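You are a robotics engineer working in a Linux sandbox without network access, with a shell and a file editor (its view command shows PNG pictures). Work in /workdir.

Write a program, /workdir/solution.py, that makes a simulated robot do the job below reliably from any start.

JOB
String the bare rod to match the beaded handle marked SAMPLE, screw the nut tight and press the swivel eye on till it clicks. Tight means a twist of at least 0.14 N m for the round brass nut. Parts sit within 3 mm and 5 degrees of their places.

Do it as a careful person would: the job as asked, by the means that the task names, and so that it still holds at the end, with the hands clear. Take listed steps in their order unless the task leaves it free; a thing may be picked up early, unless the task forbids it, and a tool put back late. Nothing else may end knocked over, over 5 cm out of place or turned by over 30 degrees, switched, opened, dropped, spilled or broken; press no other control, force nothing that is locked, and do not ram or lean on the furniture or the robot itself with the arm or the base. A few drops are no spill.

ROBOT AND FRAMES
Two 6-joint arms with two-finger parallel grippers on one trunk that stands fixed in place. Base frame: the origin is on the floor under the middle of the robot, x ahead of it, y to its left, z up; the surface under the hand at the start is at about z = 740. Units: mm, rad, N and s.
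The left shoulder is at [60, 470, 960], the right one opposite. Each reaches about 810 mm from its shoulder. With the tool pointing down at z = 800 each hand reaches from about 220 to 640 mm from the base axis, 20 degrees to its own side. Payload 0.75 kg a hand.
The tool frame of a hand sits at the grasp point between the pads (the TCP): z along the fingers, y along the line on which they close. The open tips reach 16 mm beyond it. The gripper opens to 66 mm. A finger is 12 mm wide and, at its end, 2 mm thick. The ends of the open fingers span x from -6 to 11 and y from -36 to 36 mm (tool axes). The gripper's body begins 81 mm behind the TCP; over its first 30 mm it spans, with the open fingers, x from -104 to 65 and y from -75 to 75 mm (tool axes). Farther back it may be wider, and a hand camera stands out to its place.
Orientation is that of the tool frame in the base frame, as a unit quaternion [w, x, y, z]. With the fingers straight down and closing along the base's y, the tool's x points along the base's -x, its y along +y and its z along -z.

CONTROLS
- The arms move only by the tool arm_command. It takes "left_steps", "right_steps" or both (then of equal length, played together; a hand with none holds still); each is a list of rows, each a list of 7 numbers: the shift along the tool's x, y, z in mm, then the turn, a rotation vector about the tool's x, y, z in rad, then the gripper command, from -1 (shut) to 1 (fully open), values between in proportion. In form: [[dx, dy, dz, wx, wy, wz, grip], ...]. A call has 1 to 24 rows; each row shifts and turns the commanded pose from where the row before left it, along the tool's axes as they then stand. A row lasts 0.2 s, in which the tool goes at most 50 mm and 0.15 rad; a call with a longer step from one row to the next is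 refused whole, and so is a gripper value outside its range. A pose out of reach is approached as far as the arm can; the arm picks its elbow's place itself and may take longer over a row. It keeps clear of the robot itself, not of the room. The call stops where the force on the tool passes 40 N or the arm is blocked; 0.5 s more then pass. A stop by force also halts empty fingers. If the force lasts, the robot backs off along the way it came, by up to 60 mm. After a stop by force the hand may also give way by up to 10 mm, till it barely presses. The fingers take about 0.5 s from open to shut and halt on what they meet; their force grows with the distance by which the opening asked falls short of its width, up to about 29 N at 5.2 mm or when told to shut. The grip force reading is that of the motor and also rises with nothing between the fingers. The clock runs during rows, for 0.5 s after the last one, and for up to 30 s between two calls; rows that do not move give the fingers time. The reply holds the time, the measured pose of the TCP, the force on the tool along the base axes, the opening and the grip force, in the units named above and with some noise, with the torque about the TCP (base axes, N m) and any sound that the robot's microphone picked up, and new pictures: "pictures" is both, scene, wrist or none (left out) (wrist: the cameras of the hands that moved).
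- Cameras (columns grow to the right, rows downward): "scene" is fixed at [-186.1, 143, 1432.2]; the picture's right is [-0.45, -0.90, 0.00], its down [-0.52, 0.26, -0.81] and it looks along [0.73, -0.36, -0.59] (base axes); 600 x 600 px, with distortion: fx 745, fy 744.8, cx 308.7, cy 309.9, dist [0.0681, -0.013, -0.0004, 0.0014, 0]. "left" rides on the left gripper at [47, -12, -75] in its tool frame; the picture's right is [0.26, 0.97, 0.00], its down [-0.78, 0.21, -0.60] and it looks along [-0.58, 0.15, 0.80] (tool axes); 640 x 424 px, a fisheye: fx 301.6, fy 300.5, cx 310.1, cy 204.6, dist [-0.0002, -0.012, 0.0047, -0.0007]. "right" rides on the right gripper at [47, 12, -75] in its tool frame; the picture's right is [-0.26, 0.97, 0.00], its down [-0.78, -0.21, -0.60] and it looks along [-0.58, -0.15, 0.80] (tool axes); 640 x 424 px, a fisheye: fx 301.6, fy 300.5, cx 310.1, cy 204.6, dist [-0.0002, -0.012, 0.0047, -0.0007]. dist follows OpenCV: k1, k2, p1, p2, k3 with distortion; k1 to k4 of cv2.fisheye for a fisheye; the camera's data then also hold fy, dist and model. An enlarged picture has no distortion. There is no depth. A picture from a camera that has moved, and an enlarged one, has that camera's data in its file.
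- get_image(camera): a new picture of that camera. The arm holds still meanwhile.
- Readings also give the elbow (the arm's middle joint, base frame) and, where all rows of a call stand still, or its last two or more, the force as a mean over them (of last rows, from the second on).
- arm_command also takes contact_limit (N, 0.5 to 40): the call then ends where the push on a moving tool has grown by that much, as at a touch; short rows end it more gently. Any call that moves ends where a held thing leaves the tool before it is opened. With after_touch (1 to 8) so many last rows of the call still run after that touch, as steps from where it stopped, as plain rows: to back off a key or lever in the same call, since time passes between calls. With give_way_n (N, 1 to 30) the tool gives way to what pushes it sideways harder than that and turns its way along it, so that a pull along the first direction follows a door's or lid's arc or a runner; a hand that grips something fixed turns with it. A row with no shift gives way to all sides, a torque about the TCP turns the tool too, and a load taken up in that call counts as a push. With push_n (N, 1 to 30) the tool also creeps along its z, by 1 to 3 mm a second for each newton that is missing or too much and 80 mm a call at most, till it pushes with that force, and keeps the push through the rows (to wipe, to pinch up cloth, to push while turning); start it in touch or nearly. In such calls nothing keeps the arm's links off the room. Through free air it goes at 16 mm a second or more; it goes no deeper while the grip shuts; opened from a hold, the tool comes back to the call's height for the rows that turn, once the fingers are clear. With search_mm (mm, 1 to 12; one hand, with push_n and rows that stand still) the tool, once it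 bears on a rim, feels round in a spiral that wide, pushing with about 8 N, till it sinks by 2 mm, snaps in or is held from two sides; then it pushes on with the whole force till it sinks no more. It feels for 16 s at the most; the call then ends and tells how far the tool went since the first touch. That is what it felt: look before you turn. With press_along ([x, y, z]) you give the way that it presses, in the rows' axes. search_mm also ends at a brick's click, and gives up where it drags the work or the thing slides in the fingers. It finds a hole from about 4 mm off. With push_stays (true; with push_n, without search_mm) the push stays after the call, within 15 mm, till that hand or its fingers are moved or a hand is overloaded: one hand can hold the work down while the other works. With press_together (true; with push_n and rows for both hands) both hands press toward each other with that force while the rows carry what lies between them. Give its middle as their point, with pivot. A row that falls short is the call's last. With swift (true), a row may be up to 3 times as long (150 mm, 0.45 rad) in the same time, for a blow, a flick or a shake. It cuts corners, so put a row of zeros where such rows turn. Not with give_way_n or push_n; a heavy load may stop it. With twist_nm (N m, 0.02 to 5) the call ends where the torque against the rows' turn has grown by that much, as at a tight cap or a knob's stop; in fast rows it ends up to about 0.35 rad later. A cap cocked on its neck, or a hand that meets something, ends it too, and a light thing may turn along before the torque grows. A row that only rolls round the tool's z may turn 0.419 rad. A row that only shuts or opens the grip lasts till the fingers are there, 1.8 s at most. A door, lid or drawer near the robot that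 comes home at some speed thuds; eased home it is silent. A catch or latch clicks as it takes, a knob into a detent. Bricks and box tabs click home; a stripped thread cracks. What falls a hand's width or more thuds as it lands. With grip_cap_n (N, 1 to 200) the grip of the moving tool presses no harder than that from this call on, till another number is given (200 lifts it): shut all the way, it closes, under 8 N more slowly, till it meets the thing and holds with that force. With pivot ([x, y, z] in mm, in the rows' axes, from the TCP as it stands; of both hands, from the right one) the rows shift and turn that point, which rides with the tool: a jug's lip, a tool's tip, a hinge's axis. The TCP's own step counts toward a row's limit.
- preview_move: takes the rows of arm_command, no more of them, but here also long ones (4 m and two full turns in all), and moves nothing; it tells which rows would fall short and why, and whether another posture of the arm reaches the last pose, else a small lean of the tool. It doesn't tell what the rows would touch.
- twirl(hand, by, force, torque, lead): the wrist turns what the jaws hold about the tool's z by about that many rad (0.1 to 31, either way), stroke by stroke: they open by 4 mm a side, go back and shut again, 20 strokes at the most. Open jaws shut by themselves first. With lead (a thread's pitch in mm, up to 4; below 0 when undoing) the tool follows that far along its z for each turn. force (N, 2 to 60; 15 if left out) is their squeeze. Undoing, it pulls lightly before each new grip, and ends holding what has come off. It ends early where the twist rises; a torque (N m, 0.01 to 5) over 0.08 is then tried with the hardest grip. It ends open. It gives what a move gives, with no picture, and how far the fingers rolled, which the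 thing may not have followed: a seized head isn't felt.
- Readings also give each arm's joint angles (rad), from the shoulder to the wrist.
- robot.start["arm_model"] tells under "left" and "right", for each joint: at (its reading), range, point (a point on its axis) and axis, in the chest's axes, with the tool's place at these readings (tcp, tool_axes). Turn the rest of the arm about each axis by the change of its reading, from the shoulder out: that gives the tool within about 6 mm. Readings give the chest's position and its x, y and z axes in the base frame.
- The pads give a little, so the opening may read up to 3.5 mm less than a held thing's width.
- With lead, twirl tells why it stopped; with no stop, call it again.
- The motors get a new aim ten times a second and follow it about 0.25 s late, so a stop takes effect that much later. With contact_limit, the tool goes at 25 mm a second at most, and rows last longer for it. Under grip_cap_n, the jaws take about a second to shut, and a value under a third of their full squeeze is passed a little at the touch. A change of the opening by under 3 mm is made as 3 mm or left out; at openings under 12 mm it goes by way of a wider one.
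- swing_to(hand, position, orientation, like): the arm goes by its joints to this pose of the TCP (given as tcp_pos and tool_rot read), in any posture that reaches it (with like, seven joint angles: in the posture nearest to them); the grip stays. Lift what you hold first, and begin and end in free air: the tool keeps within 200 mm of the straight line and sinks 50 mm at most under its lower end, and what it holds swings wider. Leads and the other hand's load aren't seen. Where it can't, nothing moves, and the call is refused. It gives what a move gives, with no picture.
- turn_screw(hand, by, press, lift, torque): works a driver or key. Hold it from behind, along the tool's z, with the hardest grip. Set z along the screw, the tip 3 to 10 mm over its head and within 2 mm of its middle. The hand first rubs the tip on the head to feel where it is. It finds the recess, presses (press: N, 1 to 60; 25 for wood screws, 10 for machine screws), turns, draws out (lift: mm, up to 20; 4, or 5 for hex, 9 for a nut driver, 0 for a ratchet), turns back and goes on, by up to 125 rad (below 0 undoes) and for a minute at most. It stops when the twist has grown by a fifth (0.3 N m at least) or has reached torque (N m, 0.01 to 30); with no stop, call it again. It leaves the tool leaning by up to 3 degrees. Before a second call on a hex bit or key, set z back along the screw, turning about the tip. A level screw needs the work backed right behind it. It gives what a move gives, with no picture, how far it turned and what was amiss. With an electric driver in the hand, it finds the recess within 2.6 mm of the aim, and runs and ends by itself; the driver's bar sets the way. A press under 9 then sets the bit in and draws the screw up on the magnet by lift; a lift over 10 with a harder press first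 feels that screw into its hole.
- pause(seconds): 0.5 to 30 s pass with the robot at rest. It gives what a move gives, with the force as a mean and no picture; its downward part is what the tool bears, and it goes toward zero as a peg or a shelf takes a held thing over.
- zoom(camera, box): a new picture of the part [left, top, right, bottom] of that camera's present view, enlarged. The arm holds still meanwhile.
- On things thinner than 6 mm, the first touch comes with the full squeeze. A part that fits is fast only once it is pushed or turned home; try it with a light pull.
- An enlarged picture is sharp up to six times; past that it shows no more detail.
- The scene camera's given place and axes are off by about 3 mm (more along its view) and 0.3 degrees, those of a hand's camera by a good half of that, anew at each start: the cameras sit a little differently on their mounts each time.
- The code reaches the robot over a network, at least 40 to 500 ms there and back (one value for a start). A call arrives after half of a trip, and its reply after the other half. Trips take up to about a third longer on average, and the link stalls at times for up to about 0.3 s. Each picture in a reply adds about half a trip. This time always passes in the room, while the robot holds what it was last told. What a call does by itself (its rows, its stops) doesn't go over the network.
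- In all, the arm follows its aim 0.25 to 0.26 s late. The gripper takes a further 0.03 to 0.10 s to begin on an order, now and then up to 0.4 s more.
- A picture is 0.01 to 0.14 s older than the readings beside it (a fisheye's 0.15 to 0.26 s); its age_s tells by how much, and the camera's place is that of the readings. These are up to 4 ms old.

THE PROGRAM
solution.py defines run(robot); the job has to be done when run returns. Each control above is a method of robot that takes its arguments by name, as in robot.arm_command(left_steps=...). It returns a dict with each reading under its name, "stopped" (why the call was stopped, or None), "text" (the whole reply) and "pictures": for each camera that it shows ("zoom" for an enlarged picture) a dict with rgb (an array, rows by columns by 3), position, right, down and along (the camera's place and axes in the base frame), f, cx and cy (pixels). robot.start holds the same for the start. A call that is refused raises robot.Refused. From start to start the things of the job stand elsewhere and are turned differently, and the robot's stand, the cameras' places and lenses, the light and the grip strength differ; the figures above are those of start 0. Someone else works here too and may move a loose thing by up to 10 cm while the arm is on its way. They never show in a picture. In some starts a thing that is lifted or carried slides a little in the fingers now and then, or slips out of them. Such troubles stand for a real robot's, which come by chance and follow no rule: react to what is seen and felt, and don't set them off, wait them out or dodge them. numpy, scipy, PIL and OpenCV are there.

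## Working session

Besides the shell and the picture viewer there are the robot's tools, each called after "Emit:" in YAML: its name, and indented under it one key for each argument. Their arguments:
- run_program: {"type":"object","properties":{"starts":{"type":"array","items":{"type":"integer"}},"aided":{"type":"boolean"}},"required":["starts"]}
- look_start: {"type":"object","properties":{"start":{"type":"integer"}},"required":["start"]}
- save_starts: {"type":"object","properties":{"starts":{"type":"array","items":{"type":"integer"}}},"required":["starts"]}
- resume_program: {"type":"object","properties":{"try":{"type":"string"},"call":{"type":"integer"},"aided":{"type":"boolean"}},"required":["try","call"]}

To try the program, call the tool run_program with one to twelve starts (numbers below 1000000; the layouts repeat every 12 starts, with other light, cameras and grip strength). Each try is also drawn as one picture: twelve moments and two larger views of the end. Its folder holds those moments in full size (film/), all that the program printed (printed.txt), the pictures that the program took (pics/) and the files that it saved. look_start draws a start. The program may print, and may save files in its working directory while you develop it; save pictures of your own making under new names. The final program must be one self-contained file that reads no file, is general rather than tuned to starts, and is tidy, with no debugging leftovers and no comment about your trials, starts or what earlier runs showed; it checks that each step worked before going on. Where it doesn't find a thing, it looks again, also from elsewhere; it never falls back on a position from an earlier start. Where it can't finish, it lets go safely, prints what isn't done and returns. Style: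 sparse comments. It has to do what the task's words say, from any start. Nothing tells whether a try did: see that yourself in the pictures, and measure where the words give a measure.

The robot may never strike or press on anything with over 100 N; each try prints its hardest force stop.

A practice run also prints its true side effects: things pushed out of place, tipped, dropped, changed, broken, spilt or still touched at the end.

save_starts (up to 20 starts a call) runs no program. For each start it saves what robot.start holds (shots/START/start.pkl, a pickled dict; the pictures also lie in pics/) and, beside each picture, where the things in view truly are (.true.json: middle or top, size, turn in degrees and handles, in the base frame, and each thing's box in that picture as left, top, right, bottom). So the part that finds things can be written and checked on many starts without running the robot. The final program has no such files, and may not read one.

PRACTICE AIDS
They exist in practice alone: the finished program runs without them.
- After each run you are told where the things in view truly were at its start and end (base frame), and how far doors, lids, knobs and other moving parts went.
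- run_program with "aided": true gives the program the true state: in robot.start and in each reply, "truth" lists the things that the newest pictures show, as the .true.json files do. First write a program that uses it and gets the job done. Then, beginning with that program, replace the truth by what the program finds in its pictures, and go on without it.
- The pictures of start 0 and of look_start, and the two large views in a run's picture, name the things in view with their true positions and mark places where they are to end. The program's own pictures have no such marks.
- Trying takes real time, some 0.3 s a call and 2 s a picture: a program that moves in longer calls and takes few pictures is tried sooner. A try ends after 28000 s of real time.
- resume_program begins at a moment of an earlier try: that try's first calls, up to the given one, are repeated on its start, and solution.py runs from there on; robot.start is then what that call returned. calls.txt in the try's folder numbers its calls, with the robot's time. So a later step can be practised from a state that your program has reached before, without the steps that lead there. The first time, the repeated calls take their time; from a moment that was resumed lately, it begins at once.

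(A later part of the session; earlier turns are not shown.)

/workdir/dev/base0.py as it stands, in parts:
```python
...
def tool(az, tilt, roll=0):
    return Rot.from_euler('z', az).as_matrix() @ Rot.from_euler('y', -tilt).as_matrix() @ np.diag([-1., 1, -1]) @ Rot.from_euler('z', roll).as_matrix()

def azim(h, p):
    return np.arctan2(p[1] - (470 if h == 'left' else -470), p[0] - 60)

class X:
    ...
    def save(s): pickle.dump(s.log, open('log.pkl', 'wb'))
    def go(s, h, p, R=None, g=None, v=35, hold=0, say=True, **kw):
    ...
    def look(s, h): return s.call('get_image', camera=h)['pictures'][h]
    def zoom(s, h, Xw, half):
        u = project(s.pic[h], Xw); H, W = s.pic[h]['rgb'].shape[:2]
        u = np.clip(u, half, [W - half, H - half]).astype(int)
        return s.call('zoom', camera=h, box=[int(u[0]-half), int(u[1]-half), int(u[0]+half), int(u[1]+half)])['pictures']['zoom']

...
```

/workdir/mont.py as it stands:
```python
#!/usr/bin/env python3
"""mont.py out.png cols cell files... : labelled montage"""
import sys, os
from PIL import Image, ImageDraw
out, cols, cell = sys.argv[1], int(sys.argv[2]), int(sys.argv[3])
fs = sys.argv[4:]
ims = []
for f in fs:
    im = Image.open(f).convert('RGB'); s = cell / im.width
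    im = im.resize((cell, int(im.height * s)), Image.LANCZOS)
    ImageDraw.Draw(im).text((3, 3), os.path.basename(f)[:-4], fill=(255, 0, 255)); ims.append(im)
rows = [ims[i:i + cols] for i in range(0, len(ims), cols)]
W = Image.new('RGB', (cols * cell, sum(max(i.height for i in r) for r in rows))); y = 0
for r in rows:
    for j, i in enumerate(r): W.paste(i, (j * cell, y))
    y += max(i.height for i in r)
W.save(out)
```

View /workdir/tmp/a.png

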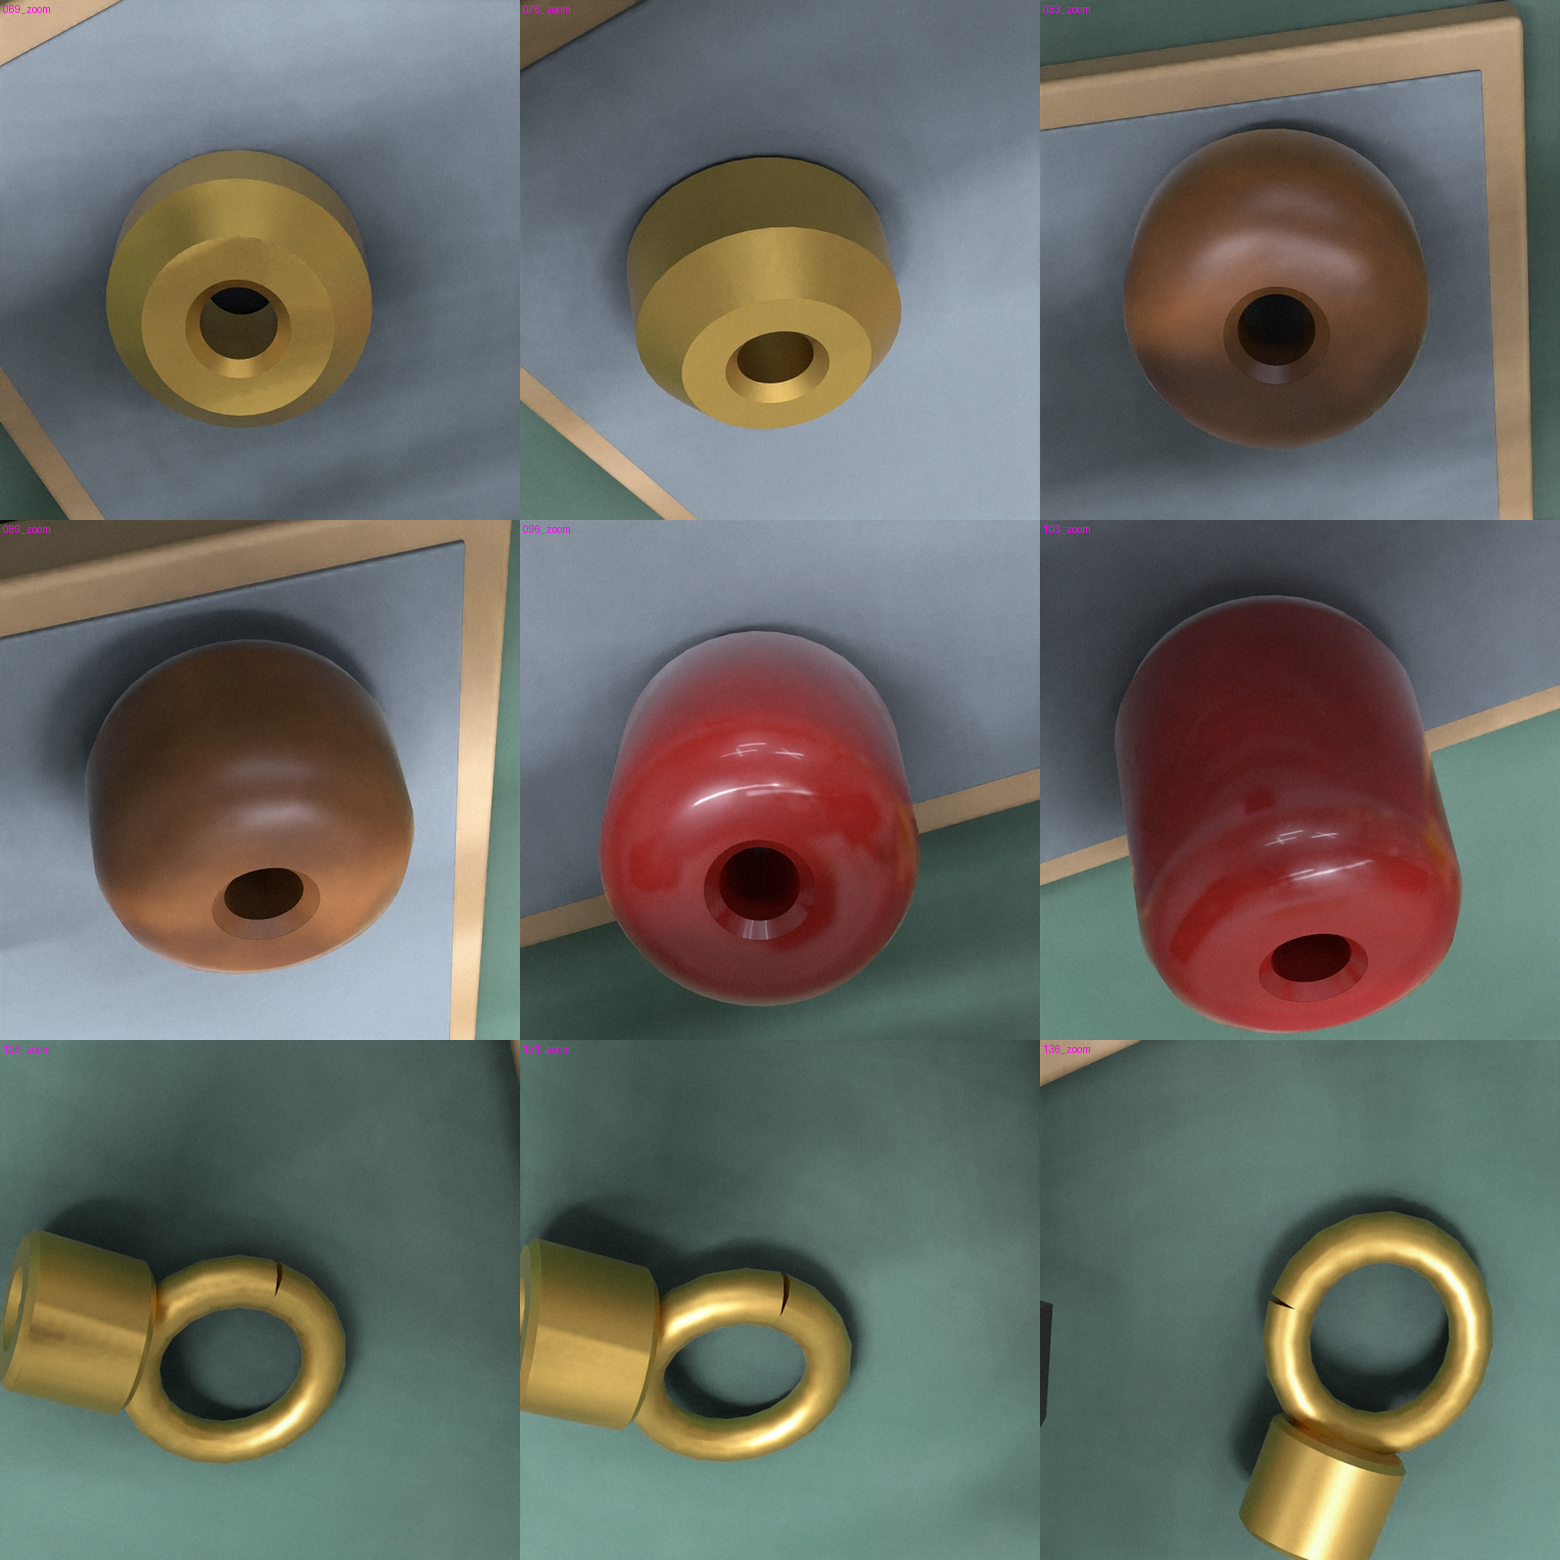

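View /workdir/tmp/b.png

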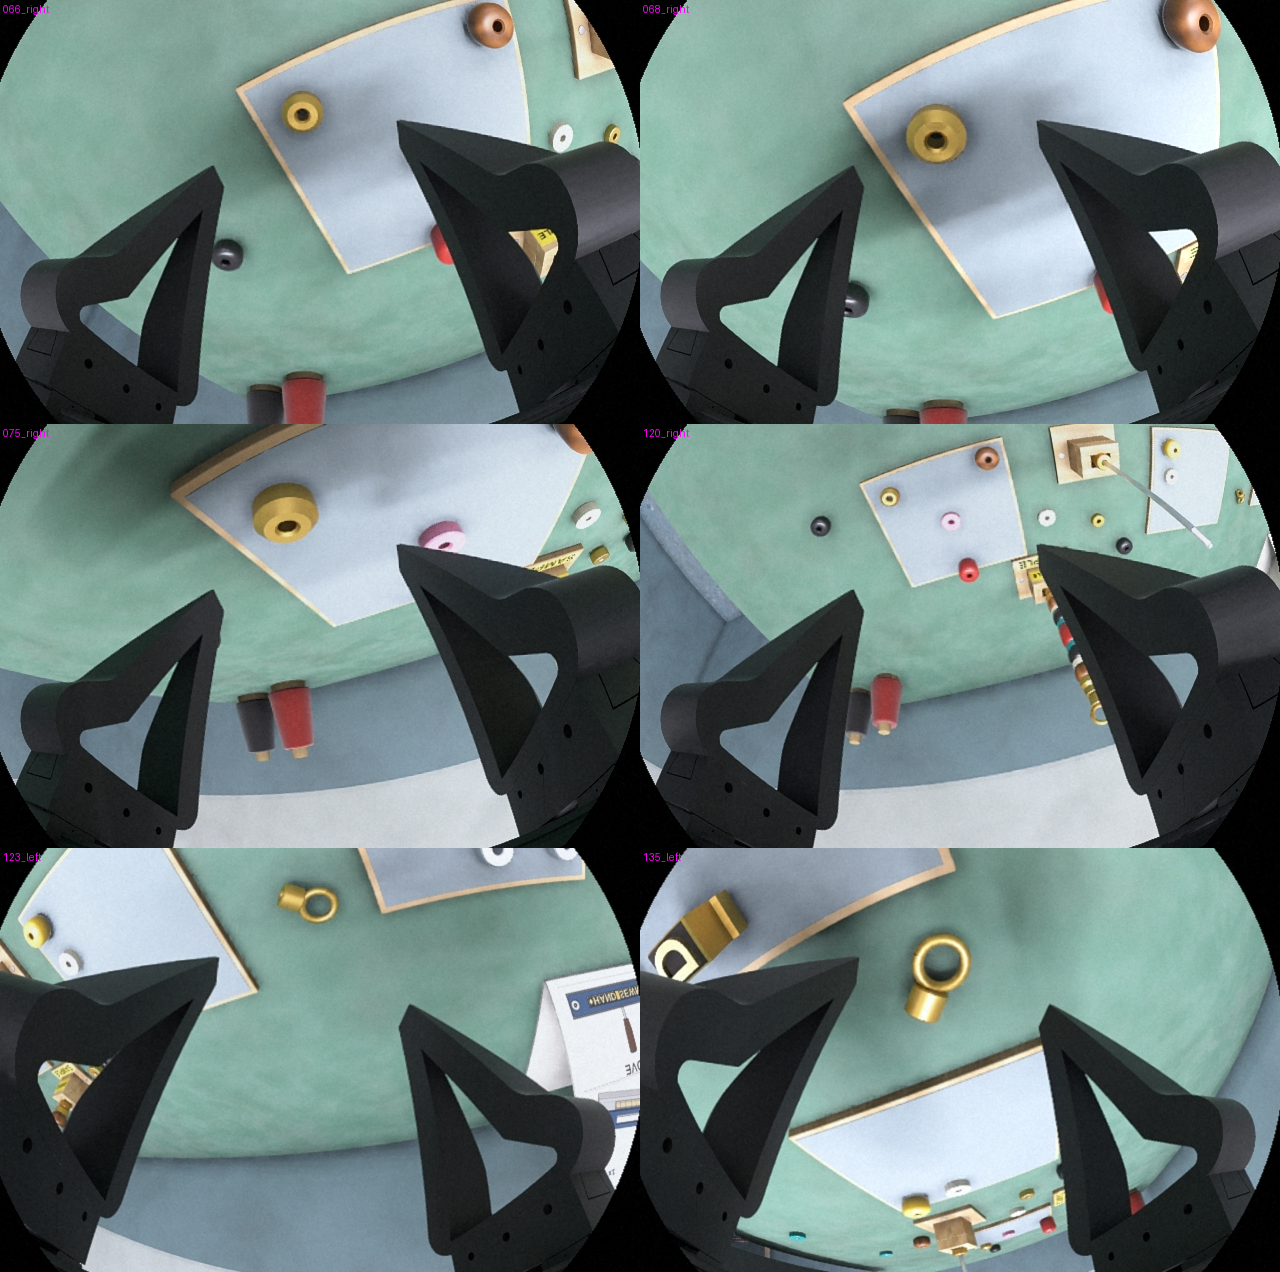

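```bash
cd /workdir && sed -i "s/and 'times; it has' not in l\]/and 'times; it has' not in l and l != 'taken']/" dev/base0.py && cat > dev/e2.py <<'E'
def main(x):
    h = 'right'
    x.go('left', [250, 300, 1050], say=False)
    def view(P, tilt, up=40, half=62, roll=0):
        P = np.array(P, float)
        x.go(h, P + [0, 0, up], tool(azim(h, P), tilt, roll), hold=1, say=False)
        x.look(h); x.zoom(h, P, half)
    def via(P, tilt):
        x.go(h, P, tool(azim(h, P), tilt), hold=1, say=False); x.look(h)
    via([294, -385, 900], 0)
    view([294, -385, 744], -0.1); view([294, -385, 744], 0.5)
    via([259, -187, 900], 0)
    view([259, -187, 744], 0); view([259, -187, 744], 0.55)
    via([330, -330, 900], 0.2)
    x.zoom(h, [465, -270, 780], 110)
    via([370, -320, 820], 0.4)
    x.zoom(h, [465, -270, 795], 60)
    via([350, -400, 900], 0.3)
    via([520, -420, 900], 0.3)
    via([560, -400, 830], 0.3)
    x.zoom(h, [551, -338, 744], 45)
    x.zoom(h, [574, -259, 744], 35)
    x.zoom(h, [644, -267, 746], 35)
    via([450, -420, 900], 0.3)
    via([450, -420, 1060], 0.3)
    via([560, -230, 1040], 0.3)
    for P in ([551, -338, 744], [574, -259, 744], [644, -267, 746], [630, -212, 749], [469, -132, 757], [516, -129, 752]):
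        x.zoom(h, P, 25)
    x.look('scene')
    for P in ([551, -338, 744], [574, -259, 744], [644, -267, 746], [630, -212, 749], [469, -132, 757], [573, 78, 746]):
        x.zoom('scene', P, 25)
    x.zoom('scene', [560, -230, 1120], 110)
    via([250, -150, 950], 0.0)
    x.go(h, [250, -150, 950], tool(0, 0), say=False)
    x.go('left', [250, 150, 1000], tool(-1.3, 0.9), hold=1, say=False)
    x.look('left'); x.zoom('left', [250, -150, 1040], 110)
    x.go(h, [250, -150, 950], tool(-1.57, 0), say=False, g=-0.2)
    x.look('left'); x.zoom('left', [250, -150, 1040], 110)
    x.look(h)
    x.go(h, [250, -150, 950], tool(-1.57, 0), g=-1, hold=2); x.look(h)
E
cat dev/base0.py dev/e2.py > solution.py
```

```text
(no output)
```

Emit:
run_program:
  starts: [0]
  aided: true

```text
start 0: the program ran to its end; ended at 42 s after 64 calls; force stops 1, the hardest at 111 N; side effects: none; picture: runs/004_start0/film.png
truly, at the start (base frame, mm): brass end cup middle [644.0, -267.0, 746.0], turned -97.0 degrees; brown bead middle [392.0, -328.0, 749.0], turned 155.0 degrees; cream spacer middle [551.0, -338.0, 744.0], turned 40.0 degrees; black bead middle [630.0, -212.0, 749.0], turned 133.0 degrees; teal spacer middle [294.0, -385.0, 744.0], turned -106.0 degrees; long red bead middle [591.0, -464.0, 763.0], turned -78.0 degrees; teal spacer middle [259.0, -187.0, 744.0], turned -104.0 degrees; black bead middle [536.0, -635.0, 749.0], turned -150.0 degrees; cream spacer middle [516.0, -129.0, 752.0], turned -31.0 degrees; brown bead middle [444.0, -400.0, 757.0], turned -37.0 degrees; brass end cup middle [455.0, -525.0, 754.0], turned 90.0 degrees; round brass nut middle [574.0, -259.0, 744.0], turned -22.0 degrees; swivel eye middle [573.0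, 78.0, 746.0], turned 134.0 degrees; bare handle rod middle [465.0, -270.0, 860.0], turned -90.0 degrees; letter e type block middle [445.0, 143.0, 764.0], turned -90.0 degrees; letter m type block middle [445.0, 195.0, 764.0], turned -90.0 degrees
truly, at the end (base frame, mm): brass end cup middle [644.0, -267.0, 746.0], turned -97.0 degrees; brown bead middle [392.0, -328.0, 749.0], turned 155.0 degrees; cream spacer middle [551.0, -338.0, 744.0], turned 40.0 degrees; black bead middle [630.0, -212.0, 749.0], turned 133.0 degrees; teal spacer middle [294.0, -385.0, 744.0], turned -106.0 degrees; long red bead middle [591.0, -464.0, 763.0], turned -78.0 degrees; teal spacer middle [259.0, -187.0, 744.0], turned -104.0 degrees; black bead middle [536.0, -635.0, 749.0], turned -150.0 degrees; cream spacer middle [516.0, -129.0, 752.0], turned -31.0 degrees; brown bead middle [444.0, -400.0, 757.0], turned -37.0 degrees; brass end cup middle [455.0, -525.0, 754.0], turned 90.0 degrees; round brass nut middle [574.0, -259.0, 744.0], turned -22.0 degrees; swivel eye middle [573.0, 78.0, 746.0], turned 134.0 degrees; bare handle rod middle [465.0, -270.0, 860.0], turned -90.0 degrees; pink spacer middle [515.0, -465.0, 752.0], turned 90.0 degrees; bead board middle [515.0, -465.0, 744.0], turned -90.0 degrees
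  # 12 arm_command stopped in row 4 (right hand): the force on the tool passed its limit at 111 N (the readings are from after the stop); the commanded pose is now the measured one ['stops so far: 1, the hardest at 111 N', 'stopped in row 4 (right hand): the force on the tool passed its limit at 111 N (the readings are from after the stop); the commanded pose is now the measured one']
  # 15 arm_command None ['stops so far: 1, the hardest at 111 N']
  # 18 arm_command None ['stops so far: 1, the hardest at 111 N']
  # 21 arm_command None ['stops so far: 1, the hardest at 111 N']
  # 24 arm_command None ['stops so far: 1, the hardest at 111 N']
  # 26 arm_command None ['stops so far: 1, the hardest at 111 N']
  # 28 arm_command None ['stops so far: 1, the hardest at 111 N']
  # 33 arm_command None ['stops so far: 1, the hardest at 111 N']
  # 35 arm_command None ['stops so far: 1, the hardest at 111 N']
  # 37 arm_command None ['stops so far: 1, the hardest at 111 N']
  # 53 arm_command None ['stops so far: 1, the hardest at 111 N']
  # 55 arm_command None ['stops so far: 1, the hardest at 111 N']
  # 56 arm_command None ['stops so far: 1, the hardest at 111 N']
  # 59 arm_command None ['stops so far: 1, the hardest at 111 N']
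  # 63 arm_command None ['stops so far: 1, the hardest at 111 N']
63 41.9 cmd [ 250. -150.  950.] err [  86.6 -259.5    9.1] rot [-10.38 -20.23  99.42] F [3.2, 0.0, 0.1] op 0.0 22.7
```

```bash
cd /workdir && D=$(ls -d runs/* | tail -1); Z=($(ls $D/pics/*zoom.png)); echo ${#Z[@]}; ./mont.py tmp/a.png 6 300 ${Z[@]:0:21};  ./mont.py tmp/b.png 3 600 ${Z[@]:21:3} ${Z[4]} $(ls $D/pics/*right.png | tail -2)
```

```text
24
```

View /workdir/tmp/a.png

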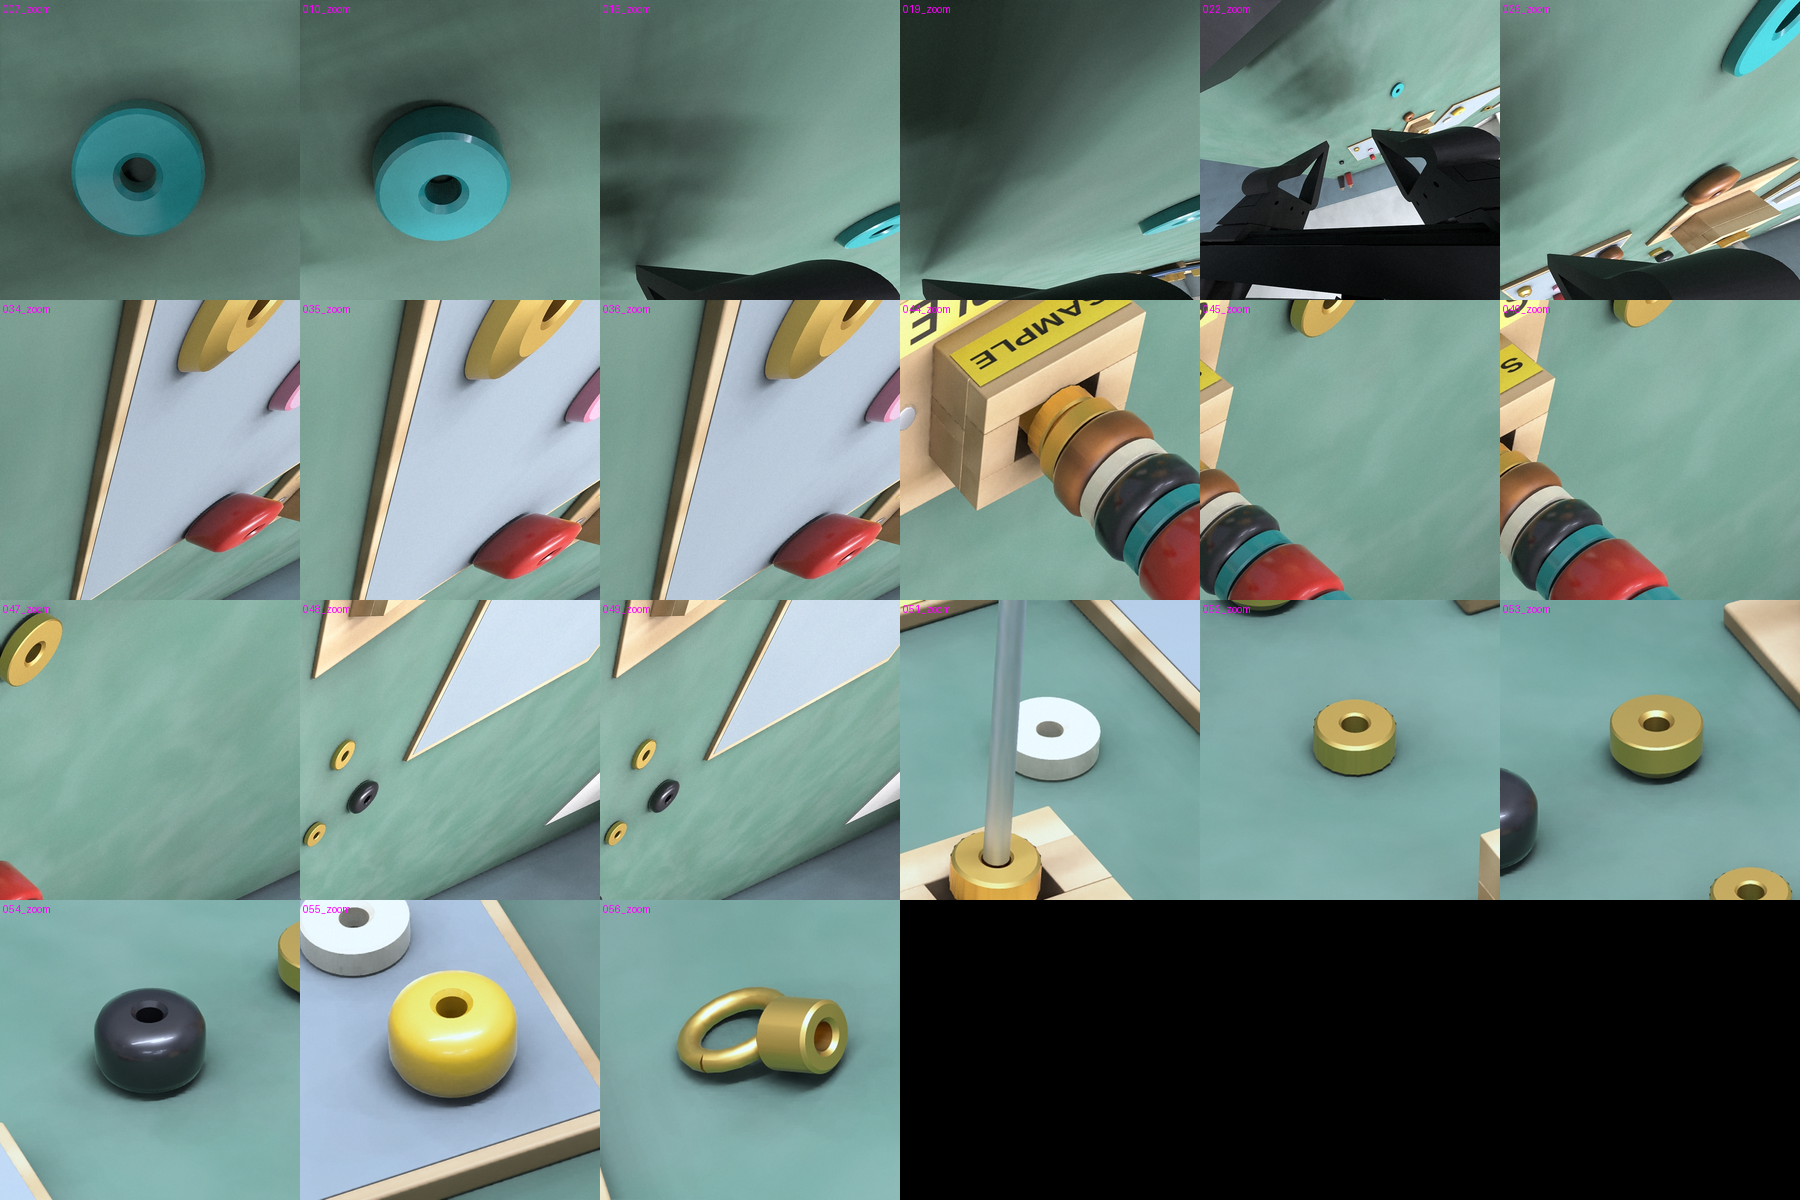

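View /workdir/tmp/b.png

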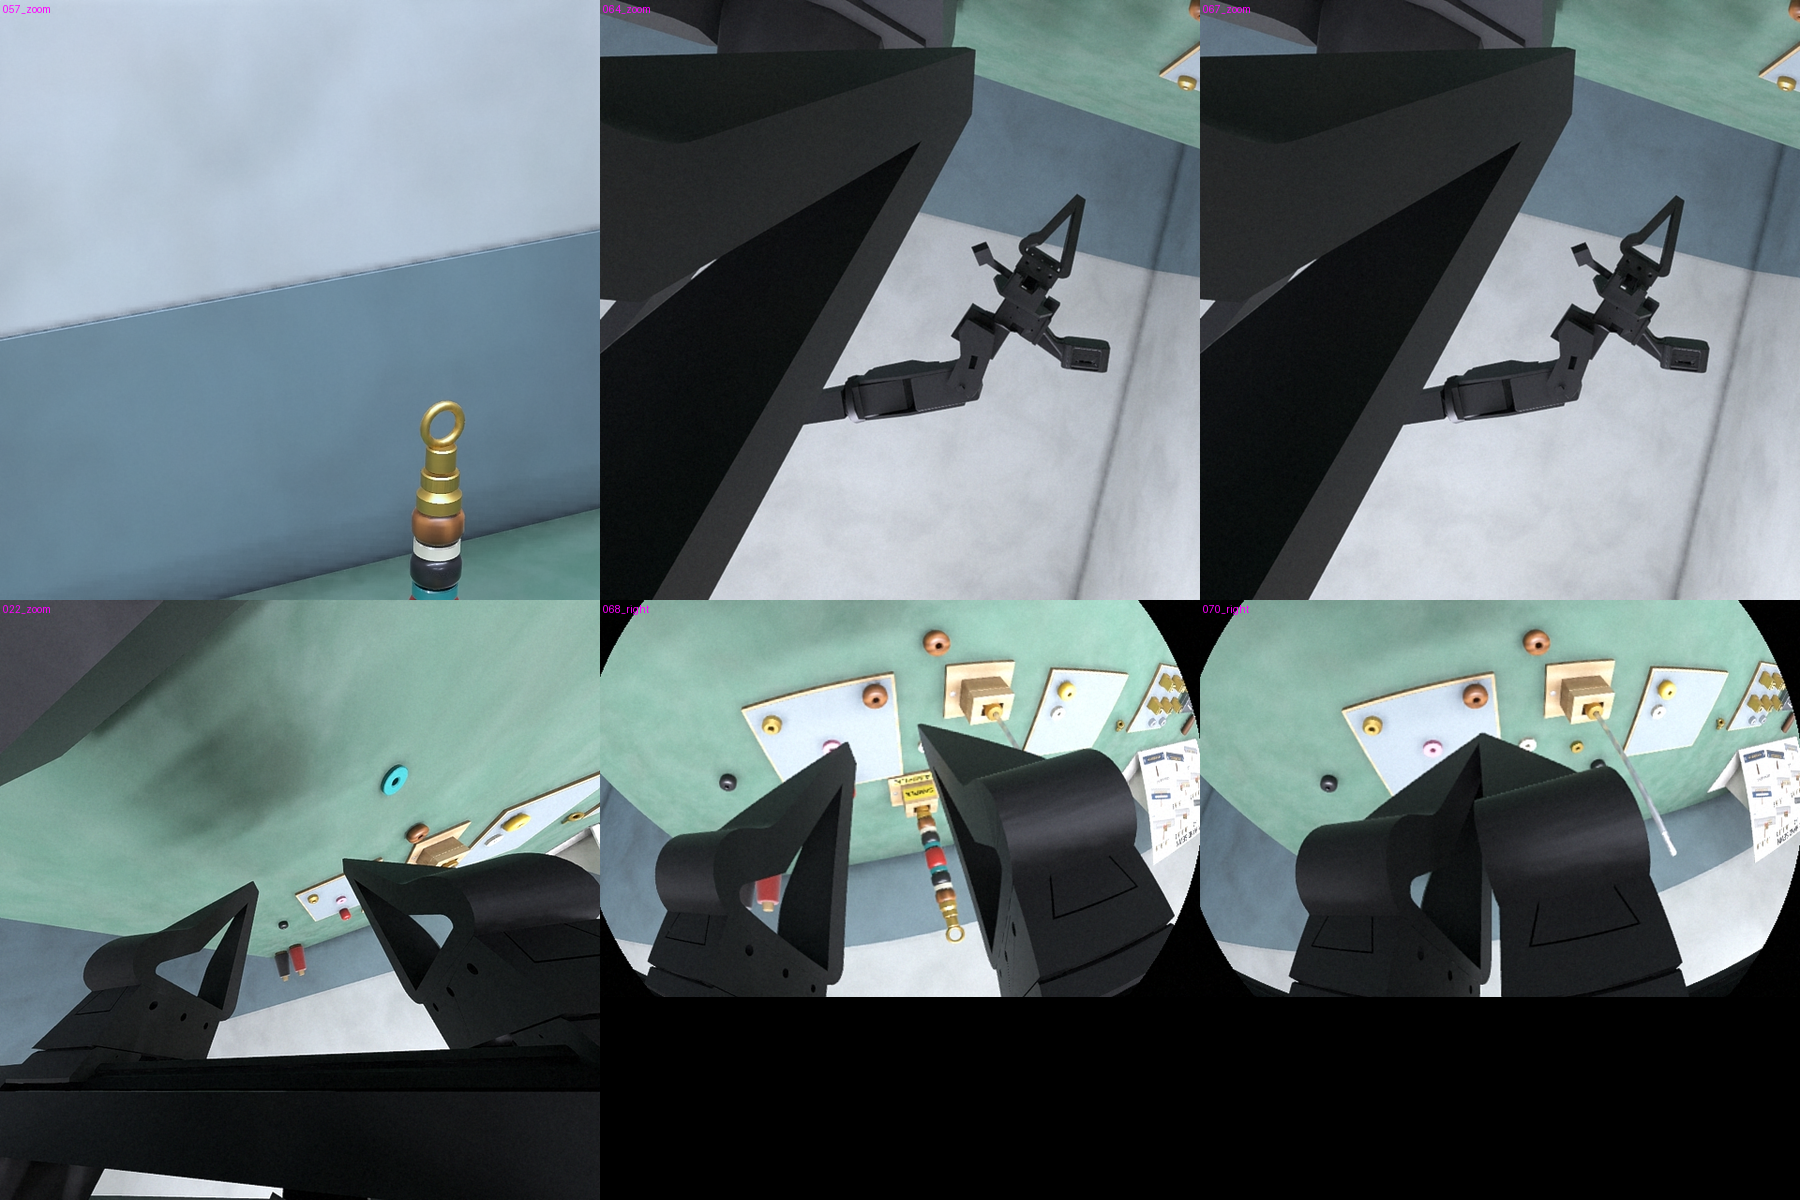

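```bash
cd /workdir && python3 -c "
import pickle
L=pickle.load(open('runs/004_start0/log.pkl','rb'))
for n,name,kw,r,cmd in L[:16]:
    if 'right_tcp_pos' in r: print(n,name,r['t'],r['right_tcp_pos'],r['right_joint angles'],r['right_wrist_force'],cmd['right'][0], len(kw.get('right_steps',[])))
"; sed -n 8,16p runs/004_start0/calls.txt | cut -c1-200
```

```text
0 start 0.0 [283.7, -348.0, 1078.0] [0.499, -0.337, 0.0, 1.857, 0.0, 1.632, 0.496] [0.2, 0.4, -0.1] [ 283.7 -348.  1078. ] 0
1 arm_command 2.4 [283.7, -347.9, 1078.1] [0.501, -0.337, 0.0, 1.857, 0.0, 1.632, 0.497] [0.1, -0.3, -0.9] [ 283.7 -348.  1078. ] 0
2 arm_command 4.4 [296.1, -384.1, 903.8] [0.346, -0.202, 0.0, 2.346, 0.003, 0.995, -0.005] [-0.3, 0.1, 4.1] [ 294. -385.  900.] 7
4 arm_command 6.2 [295.0, -384.7, 786.3] [0.347, 0.192, 0.0, 2.414, 0.0, 0.63, 0.0] [-0.3, -0.4, 4.7] [ 294. -385.  784.] 5
7 arm_command 8.2 [297.0, -383.4, 786.5] [0.349, 0.091, 0.0, 2.817, -0.009, -0.271, 0.009] [1.6, 1.2, 4.6] [ 294. -385.  784.] 6
10 arm_command 9.4 [287.8, -363.0, 795.8] [0.463, 0.017, 0.0, 2.768, 0.405, -0.077, -0.382] [-0.9, 2.0, -4.4] [ 259. -187.  900.] 8
12 arm_command 11.3 [306.9, -353.6, 758.3] [0.466, 0.26, 0.0, 2.7, 0.14, -0.257, -0.087] [-4.4, 0.1, 3.9] [ 259. -187.  784.] 5
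15 arm_command 13.0 [309.2, -353.3, 762.0] [0.49, 0.534, 0.0, 2.861, 0.082, -1.075, 0.005] [3.5, 1.8, 3.7] [ 259. -187.  784.] 5
8 8.3 s get_image
9 8.4 s zoom
10 9.4 s arm_command
11 9.6 s get_image
12 11.3 s arm_command
13 11.4 s get_image
14 11.5 s zoom
15 13.0 s arm_command
16 13.1 s get_image
```

```bash
cd /workdir && head -3 runs/004_start0/printed.txt | cut -c1-900; python3 - <<'E'
from PIL import Image
import numpy as np
im=Image.open('runs/004_start0/pics/064_zoom.png').crop((380,190,570,420)).resize((950,1150),Image.LANCZOS)
a=(np.asarray(im)/255.)**0.55*255
Image.fromarray(a.astype('uint8')).resize((760,920)).save('tmp/a.png')
E
```

```text
  # 12 arm_command stopped in row 4 (right hand): the force on the tool passed its limit at 111 N (the readings are from after the stop); the commanded pose is now the measured one ['stops so far: 1, the hardest at 111 N', 'stopped in row 4 (right hand): the force on the tool passed its limit at 111 N (the readings are from after the stop); the commanded pose is now the measured one']
  # 15 arm_command None ['stops so far: 1, the hardest at 111 N']
  # 18 arm_command None ['stops so far: 1, the hardest at 111 N']
```

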